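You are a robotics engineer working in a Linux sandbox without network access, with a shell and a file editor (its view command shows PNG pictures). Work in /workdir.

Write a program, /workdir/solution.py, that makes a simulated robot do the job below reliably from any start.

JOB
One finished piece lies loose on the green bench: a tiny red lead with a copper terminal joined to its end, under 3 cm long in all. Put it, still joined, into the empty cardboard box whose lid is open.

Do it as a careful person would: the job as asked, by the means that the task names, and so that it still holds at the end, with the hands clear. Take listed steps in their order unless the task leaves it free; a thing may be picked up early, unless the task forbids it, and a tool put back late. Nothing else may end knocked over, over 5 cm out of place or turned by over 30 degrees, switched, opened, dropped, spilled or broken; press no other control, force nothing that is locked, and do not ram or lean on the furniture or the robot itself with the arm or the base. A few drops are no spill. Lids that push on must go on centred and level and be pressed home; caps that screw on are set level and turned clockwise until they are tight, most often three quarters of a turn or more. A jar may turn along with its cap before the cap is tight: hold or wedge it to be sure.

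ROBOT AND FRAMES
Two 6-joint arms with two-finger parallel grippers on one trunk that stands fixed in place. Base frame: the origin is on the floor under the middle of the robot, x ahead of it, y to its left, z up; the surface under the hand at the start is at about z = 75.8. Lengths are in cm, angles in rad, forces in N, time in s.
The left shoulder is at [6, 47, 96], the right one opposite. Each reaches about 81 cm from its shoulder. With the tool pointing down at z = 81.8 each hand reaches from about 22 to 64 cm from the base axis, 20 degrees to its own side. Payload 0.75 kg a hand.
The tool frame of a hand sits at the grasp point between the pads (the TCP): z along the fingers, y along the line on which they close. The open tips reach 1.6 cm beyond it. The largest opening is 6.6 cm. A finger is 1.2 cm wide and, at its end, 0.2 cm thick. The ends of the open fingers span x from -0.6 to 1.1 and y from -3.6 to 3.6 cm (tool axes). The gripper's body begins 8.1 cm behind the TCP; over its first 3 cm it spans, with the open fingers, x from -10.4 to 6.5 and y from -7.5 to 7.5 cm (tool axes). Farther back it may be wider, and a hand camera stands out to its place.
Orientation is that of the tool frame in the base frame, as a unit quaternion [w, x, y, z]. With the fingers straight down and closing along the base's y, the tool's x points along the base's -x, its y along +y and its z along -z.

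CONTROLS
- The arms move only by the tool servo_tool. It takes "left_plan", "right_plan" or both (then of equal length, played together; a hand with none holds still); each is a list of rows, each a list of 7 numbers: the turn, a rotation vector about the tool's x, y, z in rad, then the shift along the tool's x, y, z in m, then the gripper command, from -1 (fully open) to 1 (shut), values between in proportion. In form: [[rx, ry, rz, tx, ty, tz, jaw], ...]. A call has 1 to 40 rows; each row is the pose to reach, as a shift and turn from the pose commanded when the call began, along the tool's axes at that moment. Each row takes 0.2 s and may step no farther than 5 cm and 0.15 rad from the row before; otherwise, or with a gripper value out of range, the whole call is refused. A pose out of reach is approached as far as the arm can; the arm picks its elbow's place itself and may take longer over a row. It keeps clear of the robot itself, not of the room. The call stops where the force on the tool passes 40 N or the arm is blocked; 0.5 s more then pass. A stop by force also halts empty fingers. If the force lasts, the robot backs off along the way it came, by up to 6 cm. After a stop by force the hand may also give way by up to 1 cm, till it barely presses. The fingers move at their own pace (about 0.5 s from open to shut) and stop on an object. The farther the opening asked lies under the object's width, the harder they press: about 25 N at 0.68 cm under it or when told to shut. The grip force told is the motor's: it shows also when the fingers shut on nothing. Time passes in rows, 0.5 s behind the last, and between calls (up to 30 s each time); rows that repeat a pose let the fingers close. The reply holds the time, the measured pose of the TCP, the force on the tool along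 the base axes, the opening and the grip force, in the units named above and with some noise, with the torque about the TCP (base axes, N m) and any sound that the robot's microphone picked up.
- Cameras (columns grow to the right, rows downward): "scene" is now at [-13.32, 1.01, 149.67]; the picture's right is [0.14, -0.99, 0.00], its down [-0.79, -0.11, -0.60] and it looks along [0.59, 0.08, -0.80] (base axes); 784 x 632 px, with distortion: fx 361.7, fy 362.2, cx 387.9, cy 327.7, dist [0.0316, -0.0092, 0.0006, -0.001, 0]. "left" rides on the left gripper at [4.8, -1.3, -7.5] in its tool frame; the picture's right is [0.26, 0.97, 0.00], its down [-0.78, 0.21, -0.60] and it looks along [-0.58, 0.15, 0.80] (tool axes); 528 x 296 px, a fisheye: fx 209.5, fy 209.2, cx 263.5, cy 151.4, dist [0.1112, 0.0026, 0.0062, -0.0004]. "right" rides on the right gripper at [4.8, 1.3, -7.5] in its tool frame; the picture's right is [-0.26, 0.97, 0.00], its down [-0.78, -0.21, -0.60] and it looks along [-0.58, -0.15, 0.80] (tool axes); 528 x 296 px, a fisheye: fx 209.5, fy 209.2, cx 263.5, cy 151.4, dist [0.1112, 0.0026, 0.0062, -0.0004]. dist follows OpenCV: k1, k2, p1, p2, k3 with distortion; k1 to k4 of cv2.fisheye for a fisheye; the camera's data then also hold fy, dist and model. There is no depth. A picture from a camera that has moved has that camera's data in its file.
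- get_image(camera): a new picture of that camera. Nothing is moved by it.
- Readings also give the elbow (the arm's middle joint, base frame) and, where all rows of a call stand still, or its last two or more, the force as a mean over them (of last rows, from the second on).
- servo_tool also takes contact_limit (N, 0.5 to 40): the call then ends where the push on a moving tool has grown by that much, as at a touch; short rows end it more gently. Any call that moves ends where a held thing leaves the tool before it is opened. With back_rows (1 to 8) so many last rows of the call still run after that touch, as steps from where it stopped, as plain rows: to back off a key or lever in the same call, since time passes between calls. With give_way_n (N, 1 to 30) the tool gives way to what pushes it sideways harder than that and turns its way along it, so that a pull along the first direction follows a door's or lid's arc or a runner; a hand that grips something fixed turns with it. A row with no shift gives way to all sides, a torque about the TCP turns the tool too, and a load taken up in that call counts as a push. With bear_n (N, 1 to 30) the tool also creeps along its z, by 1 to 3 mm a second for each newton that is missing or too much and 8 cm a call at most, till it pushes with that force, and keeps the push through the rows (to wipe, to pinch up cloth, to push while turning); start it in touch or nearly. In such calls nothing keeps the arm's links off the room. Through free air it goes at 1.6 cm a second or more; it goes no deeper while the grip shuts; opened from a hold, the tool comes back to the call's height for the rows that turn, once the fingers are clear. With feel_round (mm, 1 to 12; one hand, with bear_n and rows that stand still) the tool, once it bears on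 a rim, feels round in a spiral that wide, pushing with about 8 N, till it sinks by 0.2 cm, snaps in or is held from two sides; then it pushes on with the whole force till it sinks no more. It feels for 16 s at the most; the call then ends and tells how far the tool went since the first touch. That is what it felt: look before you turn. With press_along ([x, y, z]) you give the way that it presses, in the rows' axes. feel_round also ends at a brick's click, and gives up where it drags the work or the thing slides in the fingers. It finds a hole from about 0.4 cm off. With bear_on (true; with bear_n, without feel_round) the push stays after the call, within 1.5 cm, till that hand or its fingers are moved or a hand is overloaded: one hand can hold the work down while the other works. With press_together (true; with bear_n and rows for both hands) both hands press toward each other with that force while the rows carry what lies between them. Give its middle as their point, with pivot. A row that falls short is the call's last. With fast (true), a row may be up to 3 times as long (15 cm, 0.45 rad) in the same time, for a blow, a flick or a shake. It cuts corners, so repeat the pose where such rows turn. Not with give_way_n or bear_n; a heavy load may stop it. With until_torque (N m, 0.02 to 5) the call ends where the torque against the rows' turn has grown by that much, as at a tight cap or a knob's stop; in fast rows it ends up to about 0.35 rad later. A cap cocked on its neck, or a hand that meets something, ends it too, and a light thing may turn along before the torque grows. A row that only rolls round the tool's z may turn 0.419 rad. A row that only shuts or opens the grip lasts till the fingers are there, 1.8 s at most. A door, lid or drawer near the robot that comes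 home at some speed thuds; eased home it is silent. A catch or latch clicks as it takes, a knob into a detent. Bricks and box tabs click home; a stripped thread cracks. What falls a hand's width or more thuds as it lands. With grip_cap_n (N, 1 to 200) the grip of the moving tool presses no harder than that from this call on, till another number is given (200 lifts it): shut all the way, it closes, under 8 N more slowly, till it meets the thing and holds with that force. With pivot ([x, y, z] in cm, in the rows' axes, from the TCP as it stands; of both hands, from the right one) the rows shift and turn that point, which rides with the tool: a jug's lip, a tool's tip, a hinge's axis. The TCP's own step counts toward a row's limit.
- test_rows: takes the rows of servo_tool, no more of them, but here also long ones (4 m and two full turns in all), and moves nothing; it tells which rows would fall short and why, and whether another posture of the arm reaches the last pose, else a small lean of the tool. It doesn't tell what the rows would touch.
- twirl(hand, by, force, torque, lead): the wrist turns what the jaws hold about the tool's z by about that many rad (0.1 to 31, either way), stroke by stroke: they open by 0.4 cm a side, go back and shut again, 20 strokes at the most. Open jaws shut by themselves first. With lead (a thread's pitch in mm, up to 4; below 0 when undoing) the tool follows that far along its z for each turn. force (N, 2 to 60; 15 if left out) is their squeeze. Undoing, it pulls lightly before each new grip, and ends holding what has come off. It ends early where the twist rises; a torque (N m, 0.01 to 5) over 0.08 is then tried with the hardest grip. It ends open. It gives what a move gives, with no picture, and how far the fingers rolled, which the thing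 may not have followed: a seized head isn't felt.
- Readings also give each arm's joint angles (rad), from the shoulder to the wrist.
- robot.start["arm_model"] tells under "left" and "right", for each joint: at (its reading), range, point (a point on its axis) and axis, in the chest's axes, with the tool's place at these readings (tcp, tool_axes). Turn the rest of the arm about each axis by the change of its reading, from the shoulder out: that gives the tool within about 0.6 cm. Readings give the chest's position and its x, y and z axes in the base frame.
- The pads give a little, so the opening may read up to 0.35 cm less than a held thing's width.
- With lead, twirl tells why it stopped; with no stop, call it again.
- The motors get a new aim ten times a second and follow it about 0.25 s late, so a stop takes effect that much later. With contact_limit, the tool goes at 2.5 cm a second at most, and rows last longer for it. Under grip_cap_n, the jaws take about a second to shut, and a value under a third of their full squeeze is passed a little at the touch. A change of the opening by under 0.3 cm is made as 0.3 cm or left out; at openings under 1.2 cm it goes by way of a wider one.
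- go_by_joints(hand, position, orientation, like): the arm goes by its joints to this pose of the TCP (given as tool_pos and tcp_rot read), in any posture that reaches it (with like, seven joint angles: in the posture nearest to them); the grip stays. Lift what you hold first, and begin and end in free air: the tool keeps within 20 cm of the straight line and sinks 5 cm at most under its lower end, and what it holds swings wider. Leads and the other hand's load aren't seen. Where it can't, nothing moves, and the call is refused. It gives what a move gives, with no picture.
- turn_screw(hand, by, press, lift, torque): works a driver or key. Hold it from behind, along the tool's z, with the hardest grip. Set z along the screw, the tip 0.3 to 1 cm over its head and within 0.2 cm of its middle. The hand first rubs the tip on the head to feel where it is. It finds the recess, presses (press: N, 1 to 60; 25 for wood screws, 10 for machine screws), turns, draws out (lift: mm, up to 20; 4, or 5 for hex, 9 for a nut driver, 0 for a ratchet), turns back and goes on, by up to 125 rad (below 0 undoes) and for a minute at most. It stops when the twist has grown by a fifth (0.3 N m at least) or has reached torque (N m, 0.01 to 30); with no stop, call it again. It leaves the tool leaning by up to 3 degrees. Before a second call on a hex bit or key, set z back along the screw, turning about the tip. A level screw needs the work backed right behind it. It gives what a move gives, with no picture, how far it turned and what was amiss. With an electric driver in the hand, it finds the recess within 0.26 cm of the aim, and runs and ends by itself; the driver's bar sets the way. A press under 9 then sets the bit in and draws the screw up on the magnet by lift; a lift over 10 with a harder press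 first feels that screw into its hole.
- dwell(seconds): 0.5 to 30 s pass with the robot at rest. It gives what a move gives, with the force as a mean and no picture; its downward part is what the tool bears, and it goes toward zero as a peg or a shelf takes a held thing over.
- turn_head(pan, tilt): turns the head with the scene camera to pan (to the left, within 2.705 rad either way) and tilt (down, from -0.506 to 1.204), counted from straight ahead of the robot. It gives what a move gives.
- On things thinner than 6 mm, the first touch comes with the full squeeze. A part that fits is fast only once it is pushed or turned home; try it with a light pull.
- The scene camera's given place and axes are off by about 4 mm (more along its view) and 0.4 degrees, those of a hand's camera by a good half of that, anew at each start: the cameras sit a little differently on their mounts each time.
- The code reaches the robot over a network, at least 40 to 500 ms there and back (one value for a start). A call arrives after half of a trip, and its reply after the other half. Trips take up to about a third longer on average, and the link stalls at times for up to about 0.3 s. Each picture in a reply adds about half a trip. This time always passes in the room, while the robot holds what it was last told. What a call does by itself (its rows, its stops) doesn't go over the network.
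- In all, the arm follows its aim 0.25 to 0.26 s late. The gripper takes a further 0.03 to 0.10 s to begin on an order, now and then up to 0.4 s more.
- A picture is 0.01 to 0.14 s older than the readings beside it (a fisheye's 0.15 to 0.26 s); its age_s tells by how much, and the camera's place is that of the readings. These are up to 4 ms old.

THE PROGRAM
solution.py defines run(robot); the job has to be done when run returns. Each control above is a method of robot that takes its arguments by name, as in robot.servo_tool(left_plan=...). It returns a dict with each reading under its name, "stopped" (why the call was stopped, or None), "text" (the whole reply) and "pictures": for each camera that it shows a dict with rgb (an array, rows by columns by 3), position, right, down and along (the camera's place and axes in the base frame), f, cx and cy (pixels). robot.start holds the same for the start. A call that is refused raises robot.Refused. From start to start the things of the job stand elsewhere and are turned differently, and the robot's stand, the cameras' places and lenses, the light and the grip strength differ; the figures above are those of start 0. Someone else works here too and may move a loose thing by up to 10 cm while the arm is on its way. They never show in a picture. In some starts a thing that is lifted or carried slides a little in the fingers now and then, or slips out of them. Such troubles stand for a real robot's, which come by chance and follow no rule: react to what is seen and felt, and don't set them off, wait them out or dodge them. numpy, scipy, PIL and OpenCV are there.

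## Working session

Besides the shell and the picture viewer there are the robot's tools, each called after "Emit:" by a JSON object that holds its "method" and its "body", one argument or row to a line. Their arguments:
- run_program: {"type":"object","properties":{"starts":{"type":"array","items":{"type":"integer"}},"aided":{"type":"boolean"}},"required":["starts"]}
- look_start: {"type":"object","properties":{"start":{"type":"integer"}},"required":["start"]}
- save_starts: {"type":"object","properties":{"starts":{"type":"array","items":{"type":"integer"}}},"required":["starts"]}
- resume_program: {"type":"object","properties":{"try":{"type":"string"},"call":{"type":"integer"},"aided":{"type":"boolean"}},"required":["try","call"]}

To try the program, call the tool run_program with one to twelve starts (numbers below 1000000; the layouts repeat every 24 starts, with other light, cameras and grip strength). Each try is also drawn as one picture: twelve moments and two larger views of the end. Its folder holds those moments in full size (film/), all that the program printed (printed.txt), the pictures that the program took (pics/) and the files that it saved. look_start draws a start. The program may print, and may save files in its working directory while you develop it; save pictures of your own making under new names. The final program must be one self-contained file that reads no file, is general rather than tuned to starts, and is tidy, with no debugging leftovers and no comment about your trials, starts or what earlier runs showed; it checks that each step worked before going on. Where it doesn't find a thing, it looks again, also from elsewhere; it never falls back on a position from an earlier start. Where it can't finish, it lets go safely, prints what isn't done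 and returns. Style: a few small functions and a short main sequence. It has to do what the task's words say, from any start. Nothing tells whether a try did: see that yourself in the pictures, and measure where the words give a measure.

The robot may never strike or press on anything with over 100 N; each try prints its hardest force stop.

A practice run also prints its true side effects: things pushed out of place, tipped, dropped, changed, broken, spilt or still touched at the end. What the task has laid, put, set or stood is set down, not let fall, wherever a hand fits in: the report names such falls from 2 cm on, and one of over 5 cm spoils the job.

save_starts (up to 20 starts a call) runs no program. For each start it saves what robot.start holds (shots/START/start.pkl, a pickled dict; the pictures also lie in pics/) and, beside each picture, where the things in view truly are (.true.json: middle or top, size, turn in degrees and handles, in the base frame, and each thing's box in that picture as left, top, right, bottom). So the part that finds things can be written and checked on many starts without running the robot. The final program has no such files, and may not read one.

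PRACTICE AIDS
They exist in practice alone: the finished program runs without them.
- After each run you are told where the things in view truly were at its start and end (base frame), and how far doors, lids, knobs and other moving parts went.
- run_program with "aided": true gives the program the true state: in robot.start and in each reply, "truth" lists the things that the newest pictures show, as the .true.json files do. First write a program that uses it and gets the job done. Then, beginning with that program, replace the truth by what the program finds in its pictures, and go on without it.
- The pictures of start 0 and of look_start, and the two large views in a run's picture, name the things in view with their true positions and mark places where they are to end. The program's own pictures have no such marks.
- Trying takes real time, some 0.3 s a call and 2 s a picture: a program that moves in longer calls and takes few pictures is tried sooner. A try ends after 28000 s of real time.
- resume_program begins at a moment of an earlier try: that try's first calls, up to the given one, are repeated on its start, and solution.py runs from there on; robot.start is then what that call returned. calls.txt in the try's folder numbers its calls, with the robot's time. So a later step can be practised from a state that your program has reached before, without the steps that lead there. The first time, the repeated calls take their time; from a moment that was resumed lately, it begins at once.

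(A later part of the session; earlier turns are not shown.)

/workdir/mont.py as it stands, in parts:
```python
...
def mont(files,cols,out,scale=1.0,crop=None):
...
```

```bash
cd /workdir && ls && cat core.py
```

```text
boxm.py
core.py
debug_tail.py
explore_head.py
geo.py
mont.py
part_piece.py
part_plan.py
part_vision.py
pics
runs
shots
solution.py
start0
summ.py
t_box.py
t_piece.py
t_plan.py
t_scene.py
v
vis.py
"""Pick the tiny lead with its terminal off the green bench and set it down in the open box.

Lengths are in cm, angles in rad, and places in the base frame unless stated otherwise.
A hand pose is six numbers: the middle of the fingertips (3), the hand's yaw, and its lean
(a rotation vector about the base's x and y).
"""
from collections import namedtuple
from itertools import product

import cv2
import numpy as np
from scipy.optimize import least_squares
from scipy.spatial.transform import Rotation

BENCH_Z = 76.0
PIECE_Z = BENCH_Z + 0.2
CARRY_Z = BENCH_Z + 17.0

# The box in its own frame: origin under its middle, y towards the hinge of the lid.
HALF_WIDTH, HALF_LENGTH, RIM = 4.5, 7.5, 6.5
HINGE = np.array([0.0, HALF_LENGTH, RIM])
LID_AXES = Rotation.from_euler("x", 30, degrees=True).as_matrix()
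LID_LENGTH, FLAP = 15.0, 1.4

SHOULDERS = {"left": np.array([6.0, 47.0, 96.0]), "right": np.array([6.0, -47.0, 96.0])}
TIP = np.array([0.25, 0.0, 1.6])  # middle of the fingertips in the tool frame
TIP_TO_WRIST, WRIST_REACH = 21.6, 59.5
MAX_ROLL, MAX_LEAN = 2.5, 0.6
GRASP_GAP, RELEASE_GAP, FULL_GAP = 2.0, 1.3, 6.6
# Rail, cameras and wrist of the hand: least x, greatest x, half width in y, distance behind the tips.
HAND_BLOCKS = ((-2.6, 2.0, 7.5, 8.6), (0.0, 6.4, 2.2, 8.5), (-11.3, 0.0, 2.6, 9.9), (-3.7, 3.3, 3.5, 9.5))
# How far a hand may truly be turned (3) and shifted (3) from its readings.
HAND_SPREAD = np.array([0.05, 0.05, 0.05, 0.8, 0.8, 0.4])

Box = namedtuple("Box", "x y yaw")
Piece = namedtuple("Piece", "place yaw redness")


# ---------------------------------------------------------------- geometry

def turn(vector):
    return Rotation.from_rotvec(vector).as_matrix()


def yaw_turn(angle):
    return turn([0.0, 0.0, angle])


def unit(vectors):
    return vectors / np.linalg.norm(vectors, axis=-1, keepdims=True)


def bearing(vectors):
    return np.arctan2(vectors[..., 1], vectors[..., 0])


def wrap(angle, period=2 * np.pi):
    return (angle + period / 2) % period - period / 2


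def lattice(*values):
    return np.array(list(product(*values)), float)


def from_box(box, points):
    return np.asarray(points) @ yaw_turn(box.yaw).T + [box.x, box.y, BENCH_Z]


def to_box(box, points):
    return (np.asarray(points) - [box.x, box.y, BENCH_Z]) @ yaw_turn(box.yaw)


def from_lid(points):
    return points @ LID_AXES.T + HINGE


def hand_axes(poses):
    lean, yaw = poses[..., [4, 5, 5]] * [1, 1, 0], poses[..., [3, 3, 3]] * [0, 0, 1]
    return turn(lean) @ turn(yaw) @ np.diag([-1.0, 1.0, -1.0])


# ---------------------------------------------------------------- cameras

def picture(robot, camera):
    return robot.get_image(camera=camera)["pictures"][camera]


def view_axes(pic):
    return np.array([pic["right"], pic["down"], pic["along"]])


def project(pic, points):
    """Pixel columns and rows of points; far outside the picture for points that it can't show."""
    x, y, z = np.moveaxis((points - pic["position"]) @ view_axes(pic).T, -1, 0)
    k, side = pic["dist"], np.hypot(x, y) + 1e-9
    angle = np.minimum(np.arctan2(side, z), 1.5)
    if pic["model"] == "fisheye":
        radius = angle * np.polyval([*k[3::-1], 1.0], angle ** 2)
    else:
        radius = np.tan(angle) * np.polyval([k[4], k[1], k[0], 1.0], np.tan(angle) ** 2)
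    pixels = pic["cx"] + pic["f"] * radius * x / side, pic["cy"] + pic["fy"] * radius * y / side
    return np.float32(np.where(angle < 1.05, pixels, -1e4))


def sample(pic, image, points):
    """Values of an image of this camera at a two-dimensional array of points."""
    return cv2.remap(image, *project(pic, points), cv2.INTER_LINEAR)


def rays(pic, pixels):
    lens = np.array([[pic["f"], 0, pic["cx"]], [0, pic["fy"], pic["cy"]], [0, 0, 1]])
    undistort = cv2.fisheye.undistortPoints if pic["model"] == "fisheye" else cv2.undistortPoints
    flat = undistort(np.float64(pixels).reshape(-1, 1, 2), lens, np.float64(pic["dist"])).reshape(-1, 2)
    return unit(np.c_[flat, np.ones(len(flat))] @ view_axes(pic))


def hsv(rgb):
    return cv2.split(cv2.cvtColor(np.float32(rgb) / 255, cv2.COLOR_RGB2HSV))


def is_bench(rgb):
    hue, sat, val = hsv(rgb)
    return (hue > 110) & (hue < 180) & (sat > 0.2) & (val > 0.14)


def is_card(rgb):
    hue, sat, val = hsv(rgb)
    return ((hue > 35) & (hue < 85) & (sat > 0.2) & (val > 0.35)) | ((val > 0.9) & (sat <= 0.2))


def square(size):
    return np.ones((size, size), np.uint8)


# ---------------------------------------------------------------- seeing the box

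def box_guesses(pic):
    """Rough poses that put card over the body and the open lid, and bench around the foot."""
    rgb = cv2.GaussianBlur(pic["rgb"], (0, 0), 0.8)
    card, bench = np.float32(is_card(rgb)), np.float32(is_bench(rgb))
    across, along = np.linspace(-3.9, 3.9, 3), np.linspace(-6.9, 6.9, 5)
    tests = ((0.5, card - bench, lattice(across, along, [0.5, RIM])),
             (0.4, card - bench, from_lid(lattice(across, np.linspace(2, LID_LENGTH - 0.6, 5), [0]))),
             (0.3, bench, np.r_[lattice([-6.5, 6.5], along, [0]), lattice(across, [-9.5], [0])]))
    middles = lattice(np.arange(15, 76), np.arange(-45, 46), [BENCH_Z])
    middles = middles[sample(pic, card, middles[:, None] + [0, 0, RIM])[:, 0] > 0.5]
    guesses = []
    for yaw in np.radians(np.arange(0, 360, 7.5)) if len(middles) else []:
        scores = sum(weight * sample(pic, image, middles[:, None] + points @ yaw_turn(yaw).T).mean(1)
                     for weight, image, points in tests)
        guesses.append((scores.max(), Box(*middles[scores.argmax(), :2], yaw)))
    return [box for score, box in sorted(guesses, reverse=True)[:8] if score > 0.65]


def card_border(pic):
    """Rays through the pixels that are halfway up a step from bench to card."""
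    rgb = cv2.GaussianBlur(pic["rgb"], (0, 0), 0.8)
    red = np.float32(rgb[..., 0])
    level = red - (cv2.dilate(red, square(7)) + cv2.erode(red, square(7))) / 2
    near_both = np.all([cv2.dilate(cv2.erode(np.uint8(mask), square(3)), square(9))
                        for mask in (is_card(rgb), is_bench(rgb))], 0)
    pixels = []
    for right, down in ((1, 0), (0, 1)):
        beside = np.roll(level, (-down, -right), (0, 1))
        rows, cols = np.nonzero((near_both & (level * beside < 0))[:-1, :-1])
        share = level[rows, cols] / (level - beside)[rows, cols]
        pixels.extend(np.c_[cols + right * share, rows + down * share])
    return rays(pic, pixels[::2]) if pixels else np.zeros((0, 3))


def outline_misses(box, eye, directions):
    """The angle by which each ray from the eye passes outside the box and its lid (inside: below zero)."""
    sides = [-HALF_WIDTH, HALF_WIDTH]
    misses = []
    for part in (lattice(sides, [-HALF_LENGTH, HALF_LENGTH], [0, RIM]),
                 from_lid(lattice(sides, [0, LID_LENGTH], [0])),
                 from_lid(lattice(sides, [LID_LENGTH], [0, FLAP]))):
        corners = unit(from_box(box, part) - eye)
        normals = unit(np.cross(corners[:, None], corners)[~np.eye(len(corners), dtype=bool)])
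        outline = normals[(normals @ corners.T).max(1) < 1e-9]
        misses.append((directions @ outline.T).max(1))
    return np.min(misses, 0)


def estimate(misfit, mean, doubt, tolerances=(None,)):
    """Least squares with a prior. With tolerances, ever narrower ones, outliers are let go."""
    weights = np.linalg.cholesky(np.linalg.inv(doubt)).T

    def errors(change, tolerance):
        miss = misfit(mean + change)
        return np.r_[miss if tolerance is None else 0.5 * miss / np.hypot(miss, tolerance), weights @ change]

    change = np.zeros(len(mean))
    for tolerance in tolerances:
        fit = least_squares(errors, change, x_scale=np.sqrt(np.diag(doubt)), args=(tolerance,), max_nfev=25)
        change = fit.x
    return mean + change, np.linalg.inv(fit.jac.T @ fit.jac), 2 * fit.cost


def find_box(robot, last=None):
    """The open box as the scene camera sees it, or None. The last known pose is one more guess."""
    pic = picture(robot, "scene")
    border, pixel = card_border(pic), 1 / pic["f"]

    def misses(values):
        return outline_misses(Box(*values[:3]), pic["position"] + [0, 0, values[3]], border)

    best, best_match = None, 40
    for guess in ([last] if last else []) + box_guesses(pic):
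        values, _, _ = estimate(misses, np.r_[guess, 0], np.diag([2, 2, 0.1, 0.4]) ** 2, (4 * pixel, 1.5 * pixel))
        match = np.sum(np.abs(misses(values)) < 1.5 * pixel)
        if match > best_match:
            best, best_match = Box(*values[:3]), match
    return best


# ---------------------------------------------------------------- seeing the piece

def top_view(pic, middle, span, step):
    """The picture laid flat at the height of the piece, and the place of each of its pixels."""
    ticks = np.arange(-span, span, step)
    places = np.stack(np.broadcast_arrays(middle[0] + ticks[:, None], middle[1] + ticks, PIECE_Z), -1)
    return np.float32(sample(pic, pic["rgb"], places)), places


def find_pieces(pic, middle, span, step):
    """Slivers with a red part that lie on the bench within span of middle, reddest first."""
    top, places = top_view(pic, middle, span, step)
    bench = np.float32(is_bench(top))
    bench_share = cv2.GaussianBlur(bench, (0, 0), 0.8 / step)
    ground = cv2.GaussianBlur(top * bench[..., None], (0, 0), 0.8 / step) / (bench_share[..., None] + 1e-3)
    excess = cv2.GaussianBlur(top - ground, (0, 0), 0.08 / step) / (ground[..., 1:2] + 20)
    # Red is measured off the plane of the bench's colour and the greys, so shade and glints don't count.
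    red = np.sum(excess * unit(np.cross(ground + [0, 1, 0], [1, 1, 1])), -1)
    warm = excess[..., 0] * (bench_share > 0.3)
    blobs = np.uint8(warm > np.maximum(0.12, 0.3 * cv2.dilate(warm, square(int(0.8 / step)))))
    blobs = cv2.morphologyEx(blobs, cv2.MORPH_CLOSE, square(int(0.15 / step) * 2 + 1))
    _, labels, stats, _ = cv2.connectedComponentsWithStats(blobs)
    pieces = []
    for label in np.nonzero(np.abs(stats[:, cv2.CC_STAT_AREA] * step ** 2 - 1.5) < 1.2)[0]:
        blob = labels == label
        points, redness = places[blob], red[blob]
        sizes, axes = np.linalg.eigh(np.cov(points[:, :2].T))
        thickness, length = np.sqrt(12 * np.abs(sizes))
        if 1.6 < length < 3.3 and thickness < 1.1 and redness.max() > 0.08:
            sleeve = points[redness > 0.5 * redness.max()].mean(0)
            pieces.append(Piece((points.mean(0) + sleeve) / 2, bearing(axes[:, 1]), redness.max()))
    return sorted(pieces, key=lambda piece: -piece.redness)


# ---------------------------------------------------------------- one arm

class Arm:
    """An arm, with a running estimate of how far its hand truly is from where it is read."""

    def __init__(self, robot, side):
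        self.robot, self.side = robot, side
        self.readings = robot.start
        self.gap = FULL_GAP
        self.error, self.doubt = np.zeros(6), np.diag(HAND_SPREAD ** 2)

    def reading(self, name):
        return self.readings[f"{self.side}_{name}"]

    def read_hand(self):
        """The fingertips' middle and the tool's axes, as the motors tell them."""
        axes = Rotation.from_quat(np.roll(self.reading("tcp_rot"), -1)).as_matrix()
        return self.reading("tool_pos") + axes @ TIP, axes

    def wrist(self, poses):
        """From the shoulder to the wrist, with the hand truly at these poses."""
        fingers = hand_axes(poses)[..., 2] @ turn(self.error[:3])
        return poses[..., :3] - self.error[3:] - TIP_TO_WRIST * fingers - SHOULDERS[self.side]

    def pose(self):
        tip, axes = self.read_hand()
        axes = turn(self.error[:3]) @ axes
        lean = Rotation.align_vectors([axes[:, 2]], [[0, 0, -1]])[0].as_rotvec()
        pose = np.r_[tip + self.error[3:], bearing(-turn(-lean) @ axes[:, 0]), lean[:2]]
        ahead = bearing(self.wrist(pose))
        pose[3] = ahead + wrap(pose[3] - ahead)
        return pose

    def raised(self, pose, z):
        """The pose drawn back along its fingers to height z, leaning more where reach demands it."""
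        fingers = hand_axes(pose)[:, 2]
        pose = np.r_[pose[:3] + fingers * (z - pose[2]) / fingers[2], pose[3:]]
        for _ in range(80):
            wrist = self.wrist(pose)
            if np.linalg.norm(wrist) > WRIST_REACH + 0.1:
                pose[4:] += 0.01 * unit(np.array([wrist[1], -wrist[0]]))
        return pose

    def move(self, goal, step=3.0, rest=1, **limits):
        """Go straight to a pose, with the fingers at self.gap. False if the move was stopped."""
        start = self.pose()
        travel = max(np.linalg.norm(goal[:3] - start[:3]), 28 * np.linalg.norm(goal[3:] - start[3:]))
        count = int(travel / step) + 1
        if count > 24:
            return all(self.move(pose, step, rest, **limits) for pose in ((start + goal) / 2, goal))
        path = np.r_[np.linspace(start, goal, count + 1)[1:], np.tile(goal, (rest, 1))]
        tip, axes = self.read_hand()
        turns = axes.T @ turn(-self.error[:3]) @ hand_axes(path)
        shifts = (path[:, :3] - self.error[3:] - tip) @ axes + TIP - turns @ TIP
        jaws = np.full(len(path), 1 - 2 * self.gap / FULL_GAP)
        rows = np.c_[Rotation.from_matrix(turns).as_rotvec(), shifts / 100, jaws]
        self.readings = self.robot.servo_tool(**{f"{self.side}_plan": rows.tolist()}, **limits)
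        self.doubt += (1 - np.exp(-travel / 80)) * (np.diag(HAND_SPREAD ** 2) - self.doubt)
        return not self.readings["stopped"]

    def settle(self, goal, within):
        """Move, and move again while the soft joints leave the hand farther off than within."""
        for _ in range(4):
            if not self.move(goal):
                return False
            if np.linalg.norm((self.pose() - goal) * [1, 1, 0.5, 5, 8, 8]) < within:
                break
        return True

    def grip(self, gap, sink=0.0):
        self.gap = gap
        self.move(self.pose() - [0, 0, sink, 0, 0, 0], rest=4)

    def holds(self):
        return self.gap == 0 and 0.08 < self.reading("finger_gap") < 0.8

    def corrected(self, pic, error):
        """The picture of this hand's camera, placed as it is if the hand is off by error."""
        tip, spin = self.read_hand()[0], turn(error[:3])
        axes = {name: spin @ pic[name] for name in ("right", "down", "along")}
        return {**pic, **axes, "position": tip + error[3:] + spin @ (pic["position"] - tip)}

    def look(self):
        return self.corrected(picture(self.robot, self.side), self.error)

    def align_to_piece(self, piece):
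        """Correct the hand's pose by the sight of the piece. False if it isn't where it should be."""
        raw = picture(self.robot, self.side)
        pic = self.corrected(raw, self.error)
        seen = find_pieces(pic, piece.place, 7, 0.04)
        if not seen or abs(wrap(seen[0].yaw - piece.yaw, np.pi)) > 0.35:
            return False
        pixel = project(pic, seen[0].place)
        error, doubt, surprise = estimate(
            lambda error: (pinhole(self.corrected(raw, error), piece.place) - pinhole(pic, seen[0].place)) * 120,
            self.error, self.doubt)
        if surprise < 16:
            self.error, self.doubt = error, doubt
        return surprise < 16

    def align_to_box(self, box):
        """Correct the hand's pose by the outline of the box. False if it isn't where it should be."""
        raw = picture(self.robot, self.side)
        border, pixel = card_border(raw), 1 / raw["f"]

        def misses(error):
            return outline_misses(box, self.corrected(raw, error)["position"], border @ turn(error[:3]).T)

        border = border[np.abs(misses(self.error)) < 0.2]
        error, doubt, _ = estimate(misses, self.error, self.doubt, np.array([16, 8, 4, 2]) * pixel)
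        matched = np.abs(misses(error)) < 2.5 * pixel
        if matched.sum() < max(50, 0.5 * len(border)) or np.any(np.abs(error) > 4 * HAND_SPREAD):
            return False
        self.error, self.doubt = error, doubt
        return True


def pinhole(pic, point):
    seen = view_axes(pic) @ (point - pic["position"])
    return seen[:2] / seen[2]


# ---------------------------------------------------------------- planning

def box_shell(box):
    """Points on the walls and the lid of the box."""
    across, along = np.linspace(-HALF_WIDTH, HALF_WIDTH, 10), np.linspace(-HALF_LENGTH, HALF_LENGTH, 16)
    heights, up_lid = [2.5, 4.5, RIM], np.linspace(1, LID_LENGTH, 15)
    walls = np.r_[lattice(across[[0, -1]], along, heights), lattice(across, along[[0, -1]], heights)]
    lid = np.r_[lattice(across[::3], up_lid, [0]), lattice(across, [LID_LENGTH], [0, FLAP])]
    return from_box(box, np.r_[walls, from_lid(lid)])


def clearance(poses, gap, points):
    """Room between the points and the hand as it comes in along its fingers to each pose."""
    x, y, z = np.moveaxis(np.float32((points - poses[:, None, :3]) @ hand_axes(poses)), -1, 0)
    y, taper = np.abs(y), 0.4 * np.clip(-z, 0, 6.2)
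    parts = [(np.abs(x) - 0.6 - taper, y - gap / 2 - 0.25 - taper, z)]
    parts += [(np.maximum(low - x, x - high), y - half, 1.3 * (z + behind)) for low, high, half, behind in HAND_BLOCKS]
    room = [np.linalg.norm(np.maximum(part, 0), axis=0) + np.minimum(np.max(part, 0), 0) for part in parts]
    return np.min(room, axis=(0, 2))


def crowding(room, wanted):
    return 1.5 * np.maximum(wanted - room, 0) ** 2 / wanted + 4 * np.maximum(0.7 - room, 0)


def best_pose(arm, low, high, cost):
    """The cheapest pose between two places that the arm can take, and its cost, by a narrowing search."""
    yaw_now = arm.pose()[3]

    def total(poses):
        wrist = arm.wrist(poses)
        excess = (np.linalg.norm(wrist, axis=1) - WRIST_REACH,
                  10 * (np.abs(poses[:, 3] - bearing(wrist)) - MAX_ROLL),
                  20 * (np.hypot(poses[:, 4], poses[:, 5]) - MAX_LEAN))
        return cost(poses) + 8 * np.maximum(excess, 0).sum(0) + 0.12 * np.abs(poses[:, 3] - yaw_now)

    ahead, groups = bearing(low - SHOULDERS[arm.side]), np.arange(10)
    low, high = np.r_[low, ahead - MAX_ROLL, -MAX_LEAN, -MAX_LEAN], np.r_[high, ahead + MAX_ROLL, MAX_LEAN, MAX_LEAN]
    random = np.random.default_rng(0)
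    poses = random.uniform(low, high, (len(groups), 150, 6))
    poses[..., 3] = np.linspace(low[3], high[3], len(groups))[:, None]
    for scatter in np.geomspace(0.12, 0.003, 30):
        costs = total(poses.reshape(-1, 6)).reshape(len(groups), -1)
        best = poses[groups, costs.argmin(1)]
        poses = np.clip(best[:, None] + scatter * (high - low) * random.normal(size=(len(groups), 40, 6)), low, high)
        poses[:, 0] = best
    return best[costs.min(1).argmin()], costs.min()


def plan_grasp(arm, piece, box):
    """Pose and cost for taking the piece across its length, clear of the box."""
    shell, place = box_shell(box), np.r_[piece.place[:2], BENCH_Z]

    def cost(poses):
        askew, lean = wrap(poses[:, 3] - piece.yaw, np.pi), np.hypot(poses[:, 4], poses[:, 5])
        return crowding(clearance(poses, GRASP_GAP, shell), 3.0) + 8 * askew ** 2 + 2 * lean + 10 * lean ** 2

    return best_pose(arm, place, place, cost)


def plan_release(arm, box):
    """Pose and cost for letting go on the floor of the box, or just over it if the hand can't fit."""
    shell = box_shell(box)

    def cost(poses):
        spot, lean = to_box(box, poses[:, :3]), np.hypot(poses[:, 4], poses[:, 5])
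        stray = np.maximum(np.abs(spot[:, :2]) - [HALF_WIDTH - 2.2, HALF_LENGTH - 3.0], 0).sum(1)
        return (crowding(clearance(poses, RELEASE_GAP, shell), 2.0) + 10 * stray + 1.5 * (spot[:, 2] - 0.5)
                + lean + 2 * lean ** 2 + 0.05 * np.hypot(spot[:, 0], spot[:, 1]))

    return best_pose(arm, from_box(box, [0, 0, 0.5]) - [5, 5, 0], from_box(box, [0, 0, 1.5]) + [5, 5, 0], cost)


# ---------------------------------------------------------------- steps

def withdraw(arm):
    if arm.pose()[2] < CARRY_Z - 1:
        return arm.move(arm.raised(arm.pose(), CARRY_Z), step=2.0)
    return True


def park(arm):
    """Take the hand up and to its own side, out of the scene camera's way."""
    withdraw(arm)
    arm.gap = GRASP_GAP
    arm.move(np.array([23.0, 0.87 * SHOULDERS[arm.side][1], BENCH_Z + 30, 0, 0, 0]), step=4.0, rest=0)


def lower(arm, pose, deepest, slack):
    """Go down along the fingers till a touch. A stop more than slack over the pose is tried again."""
    for _ in range(4):
        free = arm.move(arm.raised(pose, deepest), step=0.45, rest=0, contact_limit=4)
        if free or arm.pose()[2] < pose[2] + slack or (arm.gap == 0 and not arm.holds()):
            break


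def touch_bench(arm, grasp):
    """Rest the fingertips on the bench, and take the hand's height from that."""
    lower(arm, grasp, BENCH_Z - 1.5, 0.7)
    slope = np.abs(hand_axes(arm.pose())[2])
    height = BENCH_Z + 0.55 * slope[0] + arm.gap / 2 * slope[1] - arm.read_hand()[0][2]
    arm.error, arm.doubt, surprise = estimate(lambda error: (error[5:] - height) / 0.1, arm.error, arm.doubt)
    return surprise < 16


def pick(arm, piece, box):
    """Come down on the piece by sight, grip it and lift it. False if that didn't work."""
    grasp, _ = plan_grasp(arm, piece, box)
    if not (arm.settle(arm.raised(grasp, CARRY_Z), 1.5) and arm.align_to_piece(piece)):
        return False
    for height, within in ((9.0, 1.0), (4.0, 0.5), (1.5, 0.3)):
        if height > 3:
            grasp, _ = plan_grasp(arm, piece, box)
        if not (arm.settle(arm.raised(grasp, BENCH_Z + height), within) and arm.align_to_piece(piece)):
            return False
    for _ in range(3):
        arm.settle(arm.raised(grasp, BENCH_Z + 1.2), 0.3)
        if not (touch_bench(arm, grasp) and arm.align_to_piece(piece)):
            return False
        off = (arm.pose() - grasp)[:3] @ yaw_turn(grasp[3])
        if abs(off[0]) < 0.45 and abs(off[1]) < 0.5:
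            arm.grip(0, sink=0.2 + abs(hand_axes(grasp)[2, 1]))
            return arm.holds() and withdraw(arm) and arm.holds()
        arm.move(arm.raised(arm.pose(), BENCH_Z + 3))
    return False


def put_in_box(arm, box):
    release, _ = plan_release(arm, box)
    if not (arm.settle(arm.raised(release, CARRY_Z), 1.5) and arm.align_to_box(box)):
        return False
    release, _ = plan_release(arm, box)
    for height, within in ((RIM + 5, 0.8), (RIM + 1.5, 0.4)):
        if not (arm.settle(arm.raised(release, BENCH_Z + height), within) and arm.align_to_box(box)):
            return False
    release, _ = plan_release(arm, box)
    if not arm.settle(arm.raised(release, BENCH_Z + RIM - 2), 0.3):
        return False
    lower(arm, release, release[2], 0.4)
    arm.look()
    arm.grip(RELEASE_GAP)
    arm.look()
    arm.move(arm.raised(arm.pose(), BENCH_Z + 5), step=1.0)
    arm.look()
    withdraw(arm)
    arm.look()
    return True


def run(robot):
    arms = [Arm(robot, side) for side in SHOULDERS]
    robot.turn_head(pan=0.0, tilt=0.95)
    box = None
    for _ in range(4):
        for arm in arms:
            park(arm)
        box = find_box(robot, box)
        pieces = find_pieces(picture(robot, "scene"), box, 45, 0.1)
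        if not pieces:
            break
        piece = pieces[0]
        arm = min(arms, key=lambda arm: plan_grasp(arm, piece, box)[1] + plan_release(arm, box)[1])
        if pick(arm, piece, box):
            box = find_box(robot, box)
            if put_in_box(arm, box):
                park(arm)
                return
```

```bash
cd /workdir && cat debug_tail.py && cat part_piece.py && cat t_scene.py && cat geo.py mont.py boxm.py t_piece.py
```

```text
# ================================================================ debug wrapper
import functools, pickle
np.set_printoptions(suppress=True, precision=2, linewidth=200)
_N = [0]; _LOG = []
def _f(v):
    if isinstance(v, Box): return 'Box(%.2f,%.2f,%.1f)' % (v.x, v.y, np.degrees(v.yaw))
    if isinstance(v, Piece): return 'Piece(%.2f,%.2f,yaw %.0f,red %.2f)' % (*v.place[:2], np.degrees(v.yaw), v.redness)
    if isinstance(v, Arm): return v.side
    if isinstance(v, np.ndarray) and v.shape == (6,): return str(np.r_[v[:3], np.degrees(v[3:]).round(1)])
    if isinstance(v, (list, tuple)): return '[' + ', '.join(_f(x) for x in v[:5]) + ']'
    if isinstance(v, dict): return 'pic'
    if isinstance(v, float): return '%.2f' % v
    if isinstance(v, _Proxy): return ''
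    return str(v)
def _trace(f, extra=None):
    @functools.wraps(f)
    def g(*a, **k):
        r = f(*a, **k)
        print('#%d %s(%s) -> %s %s' % (_N[0], f.__name__, ', '.join(_f(x) for x in a), _f(r), extra(*a) if extra else ''))
        return r
    return g
class _Proxy:
    def __init__(s, r): s.r = r; s.start = r.start; s.Refused = r.Refused; s.last = None
    def __getattr__(s, n):
        def call(**k):
            r = getattr(s.r, n)(**k); _N[0] += 1
            if r.get('truth'):
                t = [(x['name'].split()[-1], x['centre'], x.get('yaw') if x['name'] == 'packing box' else '') for x in r['truth'] if x['name'] in ('joined copper terminal', 'joined red lead', 'packing box')]
                if n == 'get_image' and t != s.last: print('      truth', t); s.last = t
            if n == 'get_image': _LOG.append((_N[0], k['camera'], r['pictures'][k['camera']], r.get('truth'), s.__dict__.get('rd')))
            elif 'time' in r: s.rd = {a: b for a, b in r.items() if a not in ('text', 'pictures', 'truth')}
            if r.get('stopped'): print('      STOP', r['stopped'][:150])
            snd = [l for l in r['text'].split('\n') if 'sound' in l or 'hear' in l]
            if snd: print('      SOUND', snd)
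            return r
        return call
_err = lambda a, *_: 'err %s %s sd %s %s' % (np.degrees(a.error[:3]).round(1), a.error[3:], np.degrees(np.sqrt(np.diag(a.doubt))[:3]).round(1), np.sqrt(np.diag(a.doubt))[3:])
Arm.move = _trace(Arm.move, lambda a, g, *_: 'off %s F %s gap %s t %s' % (_f(a.pose() - g), a.reading('force'), a.reading('finger_gap'), a.readings['time']))
for _n in ('align_to_piece', 'align_to_box'): setattr(Arm, _n, _trace(getattr(Arm, _n), _err))
for _n in ('find_box', 'find_pieces', 'plan_grasp', 'plan_release', 'pick', 'put_in_box', 'in_box', 'piece_in_box', 'find_piece', 'hand_over', 'deliver', 'search_by_hand', 'lower', 'shows_piece', 'choose_arm', 'relay_spot', 'set_down'):
    if _n in globals(): globals()[_n] = _trace(globals()[_n])
touch_bench = _trace(touch_bench, _err)
_run = run
def run(robot):
    try: _run(_Proxy(robot))
    finally: pickle.dump(_LOG, open('log.pkl', 'wb'))


# ---------------------------------------------------------------- finding the piece

def find_pieces(pic, middle, span, step):
    """Slivers with a red part that lie alone on the bench within span of middle, reddest first."""
    ticks = np.arange(-span, span, step)
    places = np.stack(np.broadcast_arrays(middle[0] + ticks[:, None], middle[1] + ticks, PIECE_Z), -1)
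    top = sample(pic, pic["rgb"], places)
    ground = cv2.medianBlur(top, int(1.0 / step) * 2 + 1)
    excess = cv2.GaussianBlur(np.float32(top) - ground, (0, 0), 0.8) / (ground[..., 1:2] + 20.0)
    warm, red = excess[..., 0], excess[..., 0] - excess[..., 1:].mean(-1)
    bench = is_bench(ground)
    gap = np.ones((int(0.3 / step),) * 2, np.uint8)
    blobs = cv2.morphologyEx(np.uint8((warm > 0.13) & bench & (warm > 0.3 * cv2.dilate(warm, gap, iterations=3))),
                             cv2.MORPH_CLOSE, gap)
    count, labels, stats, _ = cv2.connectedComponentsWithStats(blobs)
    pieces = []
    for label in range(1, count):
        left, upper, width, height, area = stats[label]
        if not 0.15 < area * step ** 2 < 3.5:
            continue
        pad = int(0.8 / step)
        window = np.s_[max(upper - pad, 0):upper + height + pad, max(left - pad, 0):left + width + pad]
        blob = labels[window] == label
        distance = cv2.distanceTransform(np.uint8(~blob), cv2.DIST_L2, 3) * step
        alone = is_bench(top[window])[(distance > 0.4) & (distance < 0.8)].mean()
        points, redness = places[window][blob], red[window][blob]
        sizes, axes = np.linalg.eigh(np.cov(points[:, :2].T))
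        thickness, length = np.sqrt(12 * np.abs(sizes))
        pieces.append(dict(place=points.mean(0),alone=alone,length=length,thick=thickness,red=redness.max(),warm=warm[window][blob].max(),yaw=np.degrees(np.arctan2(*axes[::-1,1]))%180))
    return sorted(pieces, key=lambda p: -p['red'])
from core import *
import geo,boxm,time
from t_piece import true_piece
class R:
    def __init__(s,c): s.c=c
    def get_image(s,camera): return {'pictures':{camera:s.c}}
for s in range(40):
    c=geo.load(f'shots/{s}/pics/000_scene.png'); t=time.time()
    b=find_box(R(c)); T=np.array(boxm.true_box(s)); t1=time.time()-t
    e=lambda b:[round(float(v),2) for v in (b.x-T[0],b.y-T[1],(np.degrees(b.yaw-T[2])+180)%360-180)]
    P=find_pieces(c,T,70,0.1)
    print(s,b and e(b),'%.1f %.1f'%(t1,time.time()-t-t1),true_piece(s),['(%.1f,%.1f) %.0f red %.2f'%(*p.place[:2],np.degrees(p.yaw)%180,p.redness) for p in P])
import numpy as np, cv2, json, glob
from scipy.spatial.transform import Rotation as Rot
def load(png):
    c=json.load(open(png[:-4]+'.json'))
    c={k:(np.array(v) if isinstance(v,list) else v) for k,v in c.items()}
    c['rgb']=cv2.imread(png)[...,::-1].copy(); return c
def axes(c): return np.array([c['right'],c['down'],c['along']])
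def K(c): return np.array([[c['f'],0,c['cx']],[0,c['fy'],c['cy']],[0,0,1]])
def project(c,P):
    q=(np.asarray(P,float).reshape(-1,3)-c['position'])@axes(c).T
    if c['model']=='fisheye':
        return cv2.fisheye.projectPoints(q[None],np.zeros(3),np.zeros(3),K(c),c['dist'])[0].reshape(-1,2)
    return cv2.projectPoints(q,np.zeros(3),np.zeros(3),K(c),c['dist'])[0].reshape(-1,2)
def rays(c,uv):
    uv=np.asarray(uv,float).reshape(-1,1,2)
    f=cv2.fisheye.undistortPoints if c['model']=='fisheye' else cv2.undistortPoints
    n=f(uv,K(c),c['dist']).reshape(-1,2)
    d=np.c_[n,np.ones(len(n))]@axes(c); return d/np.linalg.norm(d,axis=1)[:,None]
def onplane(c,uv,z):
    d=rays(c,uv); return c['position']+d*((z-c['position'][2])/d[:,2:])
import cv2,numpy as np,sys
def mont(files,cols,out,scale=1.0,crop=None):
    ims=[]
    for f in files:
        im=cv2.imread(f) if isinstance(f,str) else f
        if crop: im=im[crop[1]:crop[3],crop[0]:crop[2]]
        im=cv2.resize(im,None,fx=scale,fy=scale,interpolation=cv2.INTER_CUBIC)
        if isinstance(f,str): cv2.putText(im,f[-32:],(3,14),0,0.45,(0,255,255),1)
        ims.append(im)
    h=max(i.shape[0] for i in ims); w=max(i.shape[1] for i in ims)
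    rows=(len(ims)+cols-1)//cols
    M=np.zeros((rows*h,cols*w,3),np.uint8)
    for k,i in enumerate(ims): M[k//cols*h:k//cols*h+i.shape[0],k%cols*w:k%cols*w+i.shape[1]]=i
    cv2.imwrite(out,M)
import numpy as np
def box_edges(x,y,yaw,z0=76.0):
    c,s=np.cos(yaw),np.sin(yaw)
    R=np.array([[c,-s,0],[s,c,0],[0,0,1]])
    w,l,h=4.5,7.5,6.5
    top=np.array([[-w,-l,h],[w,-l,h],[w,l,h],[-w,l,h]]); bot=top*[1,1,0]
    d=np.array([0,np.cos(np.radians(30)),np.sin(np.radians(30))])*15
    E=[(top[i],top[(i+1)%4]) for i in range(4)]+[(bot[i],bot[(i+1)%4]) for i in range(4)]+[(top[i],bot[i]) for i in range(4)]
    E+=[(top[2],top[2]+d),(top[3],top[3]+d),(top[2]+d,top[3]+d)]
    return [(R@a+[x,y,z0],R@b+[x,y,z0]) for a,b in E]
def true_box(s):
    import json
    for c in ('scene','left','right'):
        T={t['name']:t for t in json.load(open(f'shots/{s%24}/pics/000_{c}.true.json'))['things']}
        if 'packing box' in T:
            b=T['packing box']; return b['centre'][0],b['centre'][1],np.radians(b['yaw'])
from vis import *
import geo,boxm,time,sys,json
def true_piece(s):
    s%=24
    if s in (6,20): return np.array([45,-8.])
    for k in (s,s+24):
      for c in ('scene','left','right'):
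        try: T={t['name']:t for t in json.load(open(f'shots/{k}/pics/000_{c}.true.json'))['things']}
        except: continue
        if 'power bank' in T: return np.array(T['power bank']['centre'][:2])+[2.2,-42]
f=lambda p:'(%.1f,%.1f) al %.2f L %.1f T %.1f red %.2f warm %.2f yaw %.0f'%(*p['place'][:2],p['alone'],p['length'],p['thick'],p['red'],p['warm'],p['yaw'])
if __name__=='__main__':
  for s in range(40):
    c=geo.load(f'shots/{s}/pics/000_scene.png'); t=time.time()
    P=find_pieces(c,[50,10],60,0.1); T=true_piece(s)
    hit=[p for p in P if np.linalg.norm(p['place'][:2]-T)<(2 if s%24 not in (6,20) else 6)]
    oth=[p for p in P if not any(p is h for h in hit) and p['alone']>0.7 and 1<p['length']<4]
    print(s,'%.1f'%(time.time()-t),T,[f(p) for p in hit],'  OTHERS',[f(p) for p in oth[:2]])
```

View /workdir/start0/pics/000_scene.png

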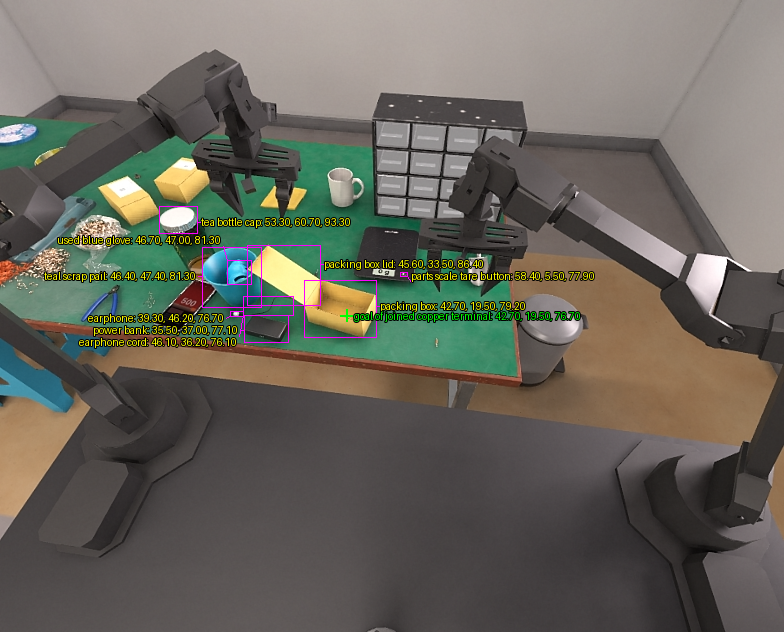

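```bash
cd /workdir && ls runs/* runs/004_start0/pics | head -80; cat runs/004_start0/printed.txt | head -80; nproc
```

```text
runs/003_start0:
calls.txt
film
film.png
pics
printed.txt
solution.py

runs/004_start0:
calls.txt
film
film.png
pics
printed.txt
solution.py

runs/004_start0/pics:
000_left.json
000_left.png
000_right.json
000_right.png
000_scene.json
000_scene.png
005_scene.json
005_scene.png
010_scene.json
010_scene.png
013_scene.json
013_scene.png
015_scene.json
015_scene.png
017_right.json
017_right.png
019_right.json
019_right.png
022_right.json
022_right.png
024_right.json
024_right.png
026_right.json
026_right.png
 t 2.1 aim [ 24.  38. 108.] at [ 24.18  38.01 107.93] rot err [-0.11  0.   -0.11] F [8.0, -6.7, 7.0] gap 6.59 0.1 None []
 t 5.4 aim [ 24. -38. 108.] at [ 24.22 -38.08 107.87] rot err [ 0.57 -0.11  0.  ] F [6.5, 4.9, 4.0] gap 6.59 0.0 None []
 [0.06, -0.44, -0.03]
right_finger_gap: 6.59
right_grasp_force: 0.2
right_joint angles: [0.445, -0.518, 0.0, 1.995, 0.01, 1.663, 0.445]
right_elbow: [-2.7, -51.21, 125.01]
chest position: [-0.01, -0.0, 96.0]
chest axes: [[1.0, 0.0, 0.0], [0.0, 1.0, 0.0], [0.0, 0.0, 1.0]]
head pan, tilt: [0.0, 0.899] []
  look ['stopped', 'text', 'taken', 'truth', 'pictures'] [('joined copper terminal', [37.0, -5.0, 76.3])]
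 t 9.9 aim [ 26. -15. 112.] at [ 25.65 -15.17 112.25] rot err [-0.09 -0.31 -0.48] F [-6.1, -12.3, -10.8] gap 0.0 17.9 None []
 t 14.1 aim [ 22.  -2. 118.] at [ 22.08  -1.95 118.32] rot err [ 0.18 -0.21  0.03] F [0.8, 0.2, 6.1] gap 0.0 17.6 None []
 t 15.7 aim [ 22.  -2. 118.] at [ 21.92  -2.01 117.82] rot err [ 0.08 -0.1   0.08] F [1.0, 1.7, 5.8] gap 0.0 17.7 None []
  look  [('joined copper terminal', [37.0, -5.0, 76.3]), ('joined red lead', [38.1, -4.9, 76.2])]
 t 19.7 aim [ 22.  -2. 118.] at [ 21.84  -2.02 117.42] rot err [-0.03  6.06  0.57] F [-5.4, -6.1, -4.6] gap 0.0 17.3 None []
 t 20.7 aim [ 22.  -2. 118.] at [ 22.13  -2.02 117.74] rot err [-0.9   3.37  0.74] F [-4.2, -5.4, -3.9] gap 0.0 17.7 None []
  look  [('joined copper terminal', [37.0, -5.0, 76.3]), ('joined red lead', [38.1, -4.9, 76.2])]
 t 22.6 aim [ 22.  -2. 118.] at [ 22.16  -2.01 117.81] rot err [-0.96  2.94  0.66] F [-3.1, -2.5, -4.2] gap 2.59 0.1 None []
  look  [('joined copper terminal', [37.0, -5.0, 76.3]), ('joined red lead', [38.1, -4.9, 76.2])]
 t 25.0 aim [ 22.16  -2.01 117.81] at [ 22.12  -2.01 117.89] rot err [ 0.09 -0.26  0.05] F [-2.7, -3.1, -4.3] gap 2.02 0.0 None []
  look  [('joined copper terminal', [37.0, -5.0, 76.3]), ('joined red lead', [38.1, -4.9, 76.2])]
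 t 27.4 aim [ 22.12  -2.01 117.89] at [ 22.14  -2.02 117.98] rot err [ 0.15 -0.01 -0.06] F [-3.4, -2.7, -1.7] gap 1.3 0.0 None []
  look  [('joined copper terminal', [37.0, -5.0, 76.3])]
 t 29.6 aim [ 22.14  -2.02 117.98] at [ 22.1   -1.98 117.95] rot err [-0.31 -0.    0.31] F [-1.5, -4.4, -5.3] gap 1.01 0.1 None []
  look  [('joined copper terminal', [37.0, -5.0, 76.3])]
 t 32.0 aim [ 22.1   -1.98 117.95] at [ 22.18  -2.01 118.03] rot err [ 0.15 -0.01 -0.06] F [-2.3, -1.8, -1.0] gap 0.0 19.5 None []
  look  [('joined copper terminal', [37.0, -5.0, 76.3])]
 t 34.2 aim [ 22.18  -2.01 118.03] at [ 22.21  -2.02 118.12] rot err [ 0.1  -0.24 -0.14] F [-2.9, -0.6, 0.0] gap 1.01 0.0 None []
  look  [('joined copper terminal', [37.0, -5.0, 76.3])]
2
```

```bash
cd /workdir && ls runs/003_start0/pics/*.png; cat runs/003_start0/printed.txt | cut -c1-220 | head -50; python -c "
import glob,mont
f=sorted(glob.glob('runs/003_start0/pics/0[0-9][0-9]_right.png'))
mont.mont(f,3,'v/a.png')"
```

```text
runs/003_start0/pics/000_left.png
runs/003_start0/pics/000_right.png
runs/003_start0/pics/000_scene.png
runs/003_start0/pics/002_right.png
runs/003_start0/pics/004_right.png
runs/003_start0/pics/007_right.png
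runs/003_start0/pics/009_right.png
runs/003_start0/pics/011_right.png
runs/003_start0/pics/014_right.png
runs/003_start0/pics/015_scene.png
runs/003_start0/pics/017_right.png
runs/003_start0/pics/019_right.png
runs/003_start0/pics/022_right.png
runs/003_start0/pics/023_scene.png
runs/003_start0/pics/024_left.png
runs/003_start0/pics/026_right.png
runs/003_start0/pics/027_scene.png
runs/003_start0/pics/028_left.png
[{'name': 'joined copper terminal', 'centre': [37.0, -5.0, 76.3], 'size': [0.5, 0.3, 1.1], 'yaw': 0.0, 'tilt': 87, 'foot_top_z': [76.0, 76.5]}, {'name': 'packing box', 'centre': [42.7, 19.5, 79.2], 'size': [9.0, 15.0, 6.
 t 1.9 aim [37.8  -4.95 96.  ] at [37.59 -5.05 96.28] rot err [0.11 0.11 0.23] F [-12.9, -16.3, -2.9] gap 6.59 0.0 None []
time: 1.9
left_tool_pos: [36.24, 29.1, 111.54]
left_tcp_rot: [-0.003, 0.0, 1.0, 0.003]
left_force: [2.6, -1.4, 2.2]
left_moment: [-0.05, 0.16, -0.03]
left_finger_gap: 6.59
left_grasp_force: 0.0
left_joint angles: [0.536, -0.003, 0.0, 1.391, -0.002, 1.765, 0.534]
left_elbow: [11.02, 44.0, 126.0]
right_tool_pos: [37.59, -5.05, 96.28]
right_tcp_rot: [-0.001, -0.002, 1.0, 0.001]
right_force: [-12.9, -16.3, -2.9]
right_moment: [-0.41, 0.16, -0.04]
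right_finger_gap: 6.59
right_grasp_force: 0.0
right_joint angles: [0.925, 0.632, 0.0, 0.953, 0.003, 1.557, 0.92]
right_elbow: [19.6, -29.01, 116.7]
right joints allow a turn about the tool's z of: [2.094, -3.84]
chest position: [-0.01, -0.0, 96.0]
chest axes: [[1.0, 0.0, 0.0], [0.0, 1.0, 0.0], [0.0, 0.0, 1.0]]
head pan, tilt: [0.136, 0.93]
  look ['stopped', 'text', 'taken', 'truth', 'pictures'] [('joined copper terminal', [37.0, -5.0, 76.3]), ('joined red lead', [38.1, -4.9, 76.2])]
 t 3.9 aim [37.8  -4.95 88.  ] at [38.02 -4.66 88.56] rot err [ 0.57 -0.34  0.  ] F [2.2, 4.3, 4.2] gap 2.59 0.1 None []
  look  [('joined copper terminal', [37.0, -5.0, 76.3]), ('joined red lead', [38.1, -4.9, 76.2])]
 t 5.7 aim [37.8  -4.95 83.  ] at [37.82 -4.9  83.09] rot err [0.23 0.   0.  ] F [2.2, 3.1, 5.6] gap 2.59 0.0 None []
  look  [('joined copper terminal', [37.0, -5.0, 76.3]), ('joined red lead', [38.1, -4.9, 76.2])]
 t 7.4 aim [37.8  -4.95 80.  ] at [37.86 -5.06 79.96] rot err [-0.23  0.    0.11] F [2.5, 2.7, 4.7] gap 2.59 0.1 None []
  look  [('joined copper terminal', [37.0, -5.0, 76.3]), ('joined red lead', [38.1, -4.9, 76.2])]
 t 9.0 aim [37.8  -4.95 80.  ] at [37.83 -5.09 79.85] rot err [-0.23  0.   -0.34] F [2.9, 3.0, 4.4] gap 2.59 0.0 None []
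  look  [('joined copper terminal', [37.0, -5.0, 76.3]), ('joined red lead', [38.1, -4.9, 76.2])]
touch t 11.4 aim [37.8  -4.95 75.5 ] at [37.84 -5.09 77.61] rot err [-0.46  0.23 -0.34] F [-1.6, -1.8, -2.7] gap 2.59 0.1 stopped in row 6 (right hand): the force on the tool changed by as much as was asked; the commande
time: 11.4
left_tool_pos: [36.22, 29.09, 111.53]
left_tcp_rot: [-0.003, 0.001, 1.0, 0.003]
left_force: [2.5, -0.7, 1.3]
left_moment: [-0.02, 0.11, -0.02]
left_finger_gap: 6.59
left_grasp_force: 0.1
left_joint angles: [0.536, -0.005, 0.0, 1.393, -0.002, 1.765, 0.534]
left_elbow: [11.02, 44.0, 126.0]
right_tool_pos: [37.84, -5.09, 77.61]
right_tcp_rot: [-0.002, 0.003, 1.0, -0.004]
right_force: [-1.6, -1.8, -2.7]
right_moment: [0.36, -0.26, -0.03]
right_finger_gap: 2.59
right_grasp_force: 0.1
right_joint angles: [0.922, 0.84, 0.0, 1.22, -0.002, 1.093, 0.93]
right_elbow: [21.89, -26.01, 111.61]
```

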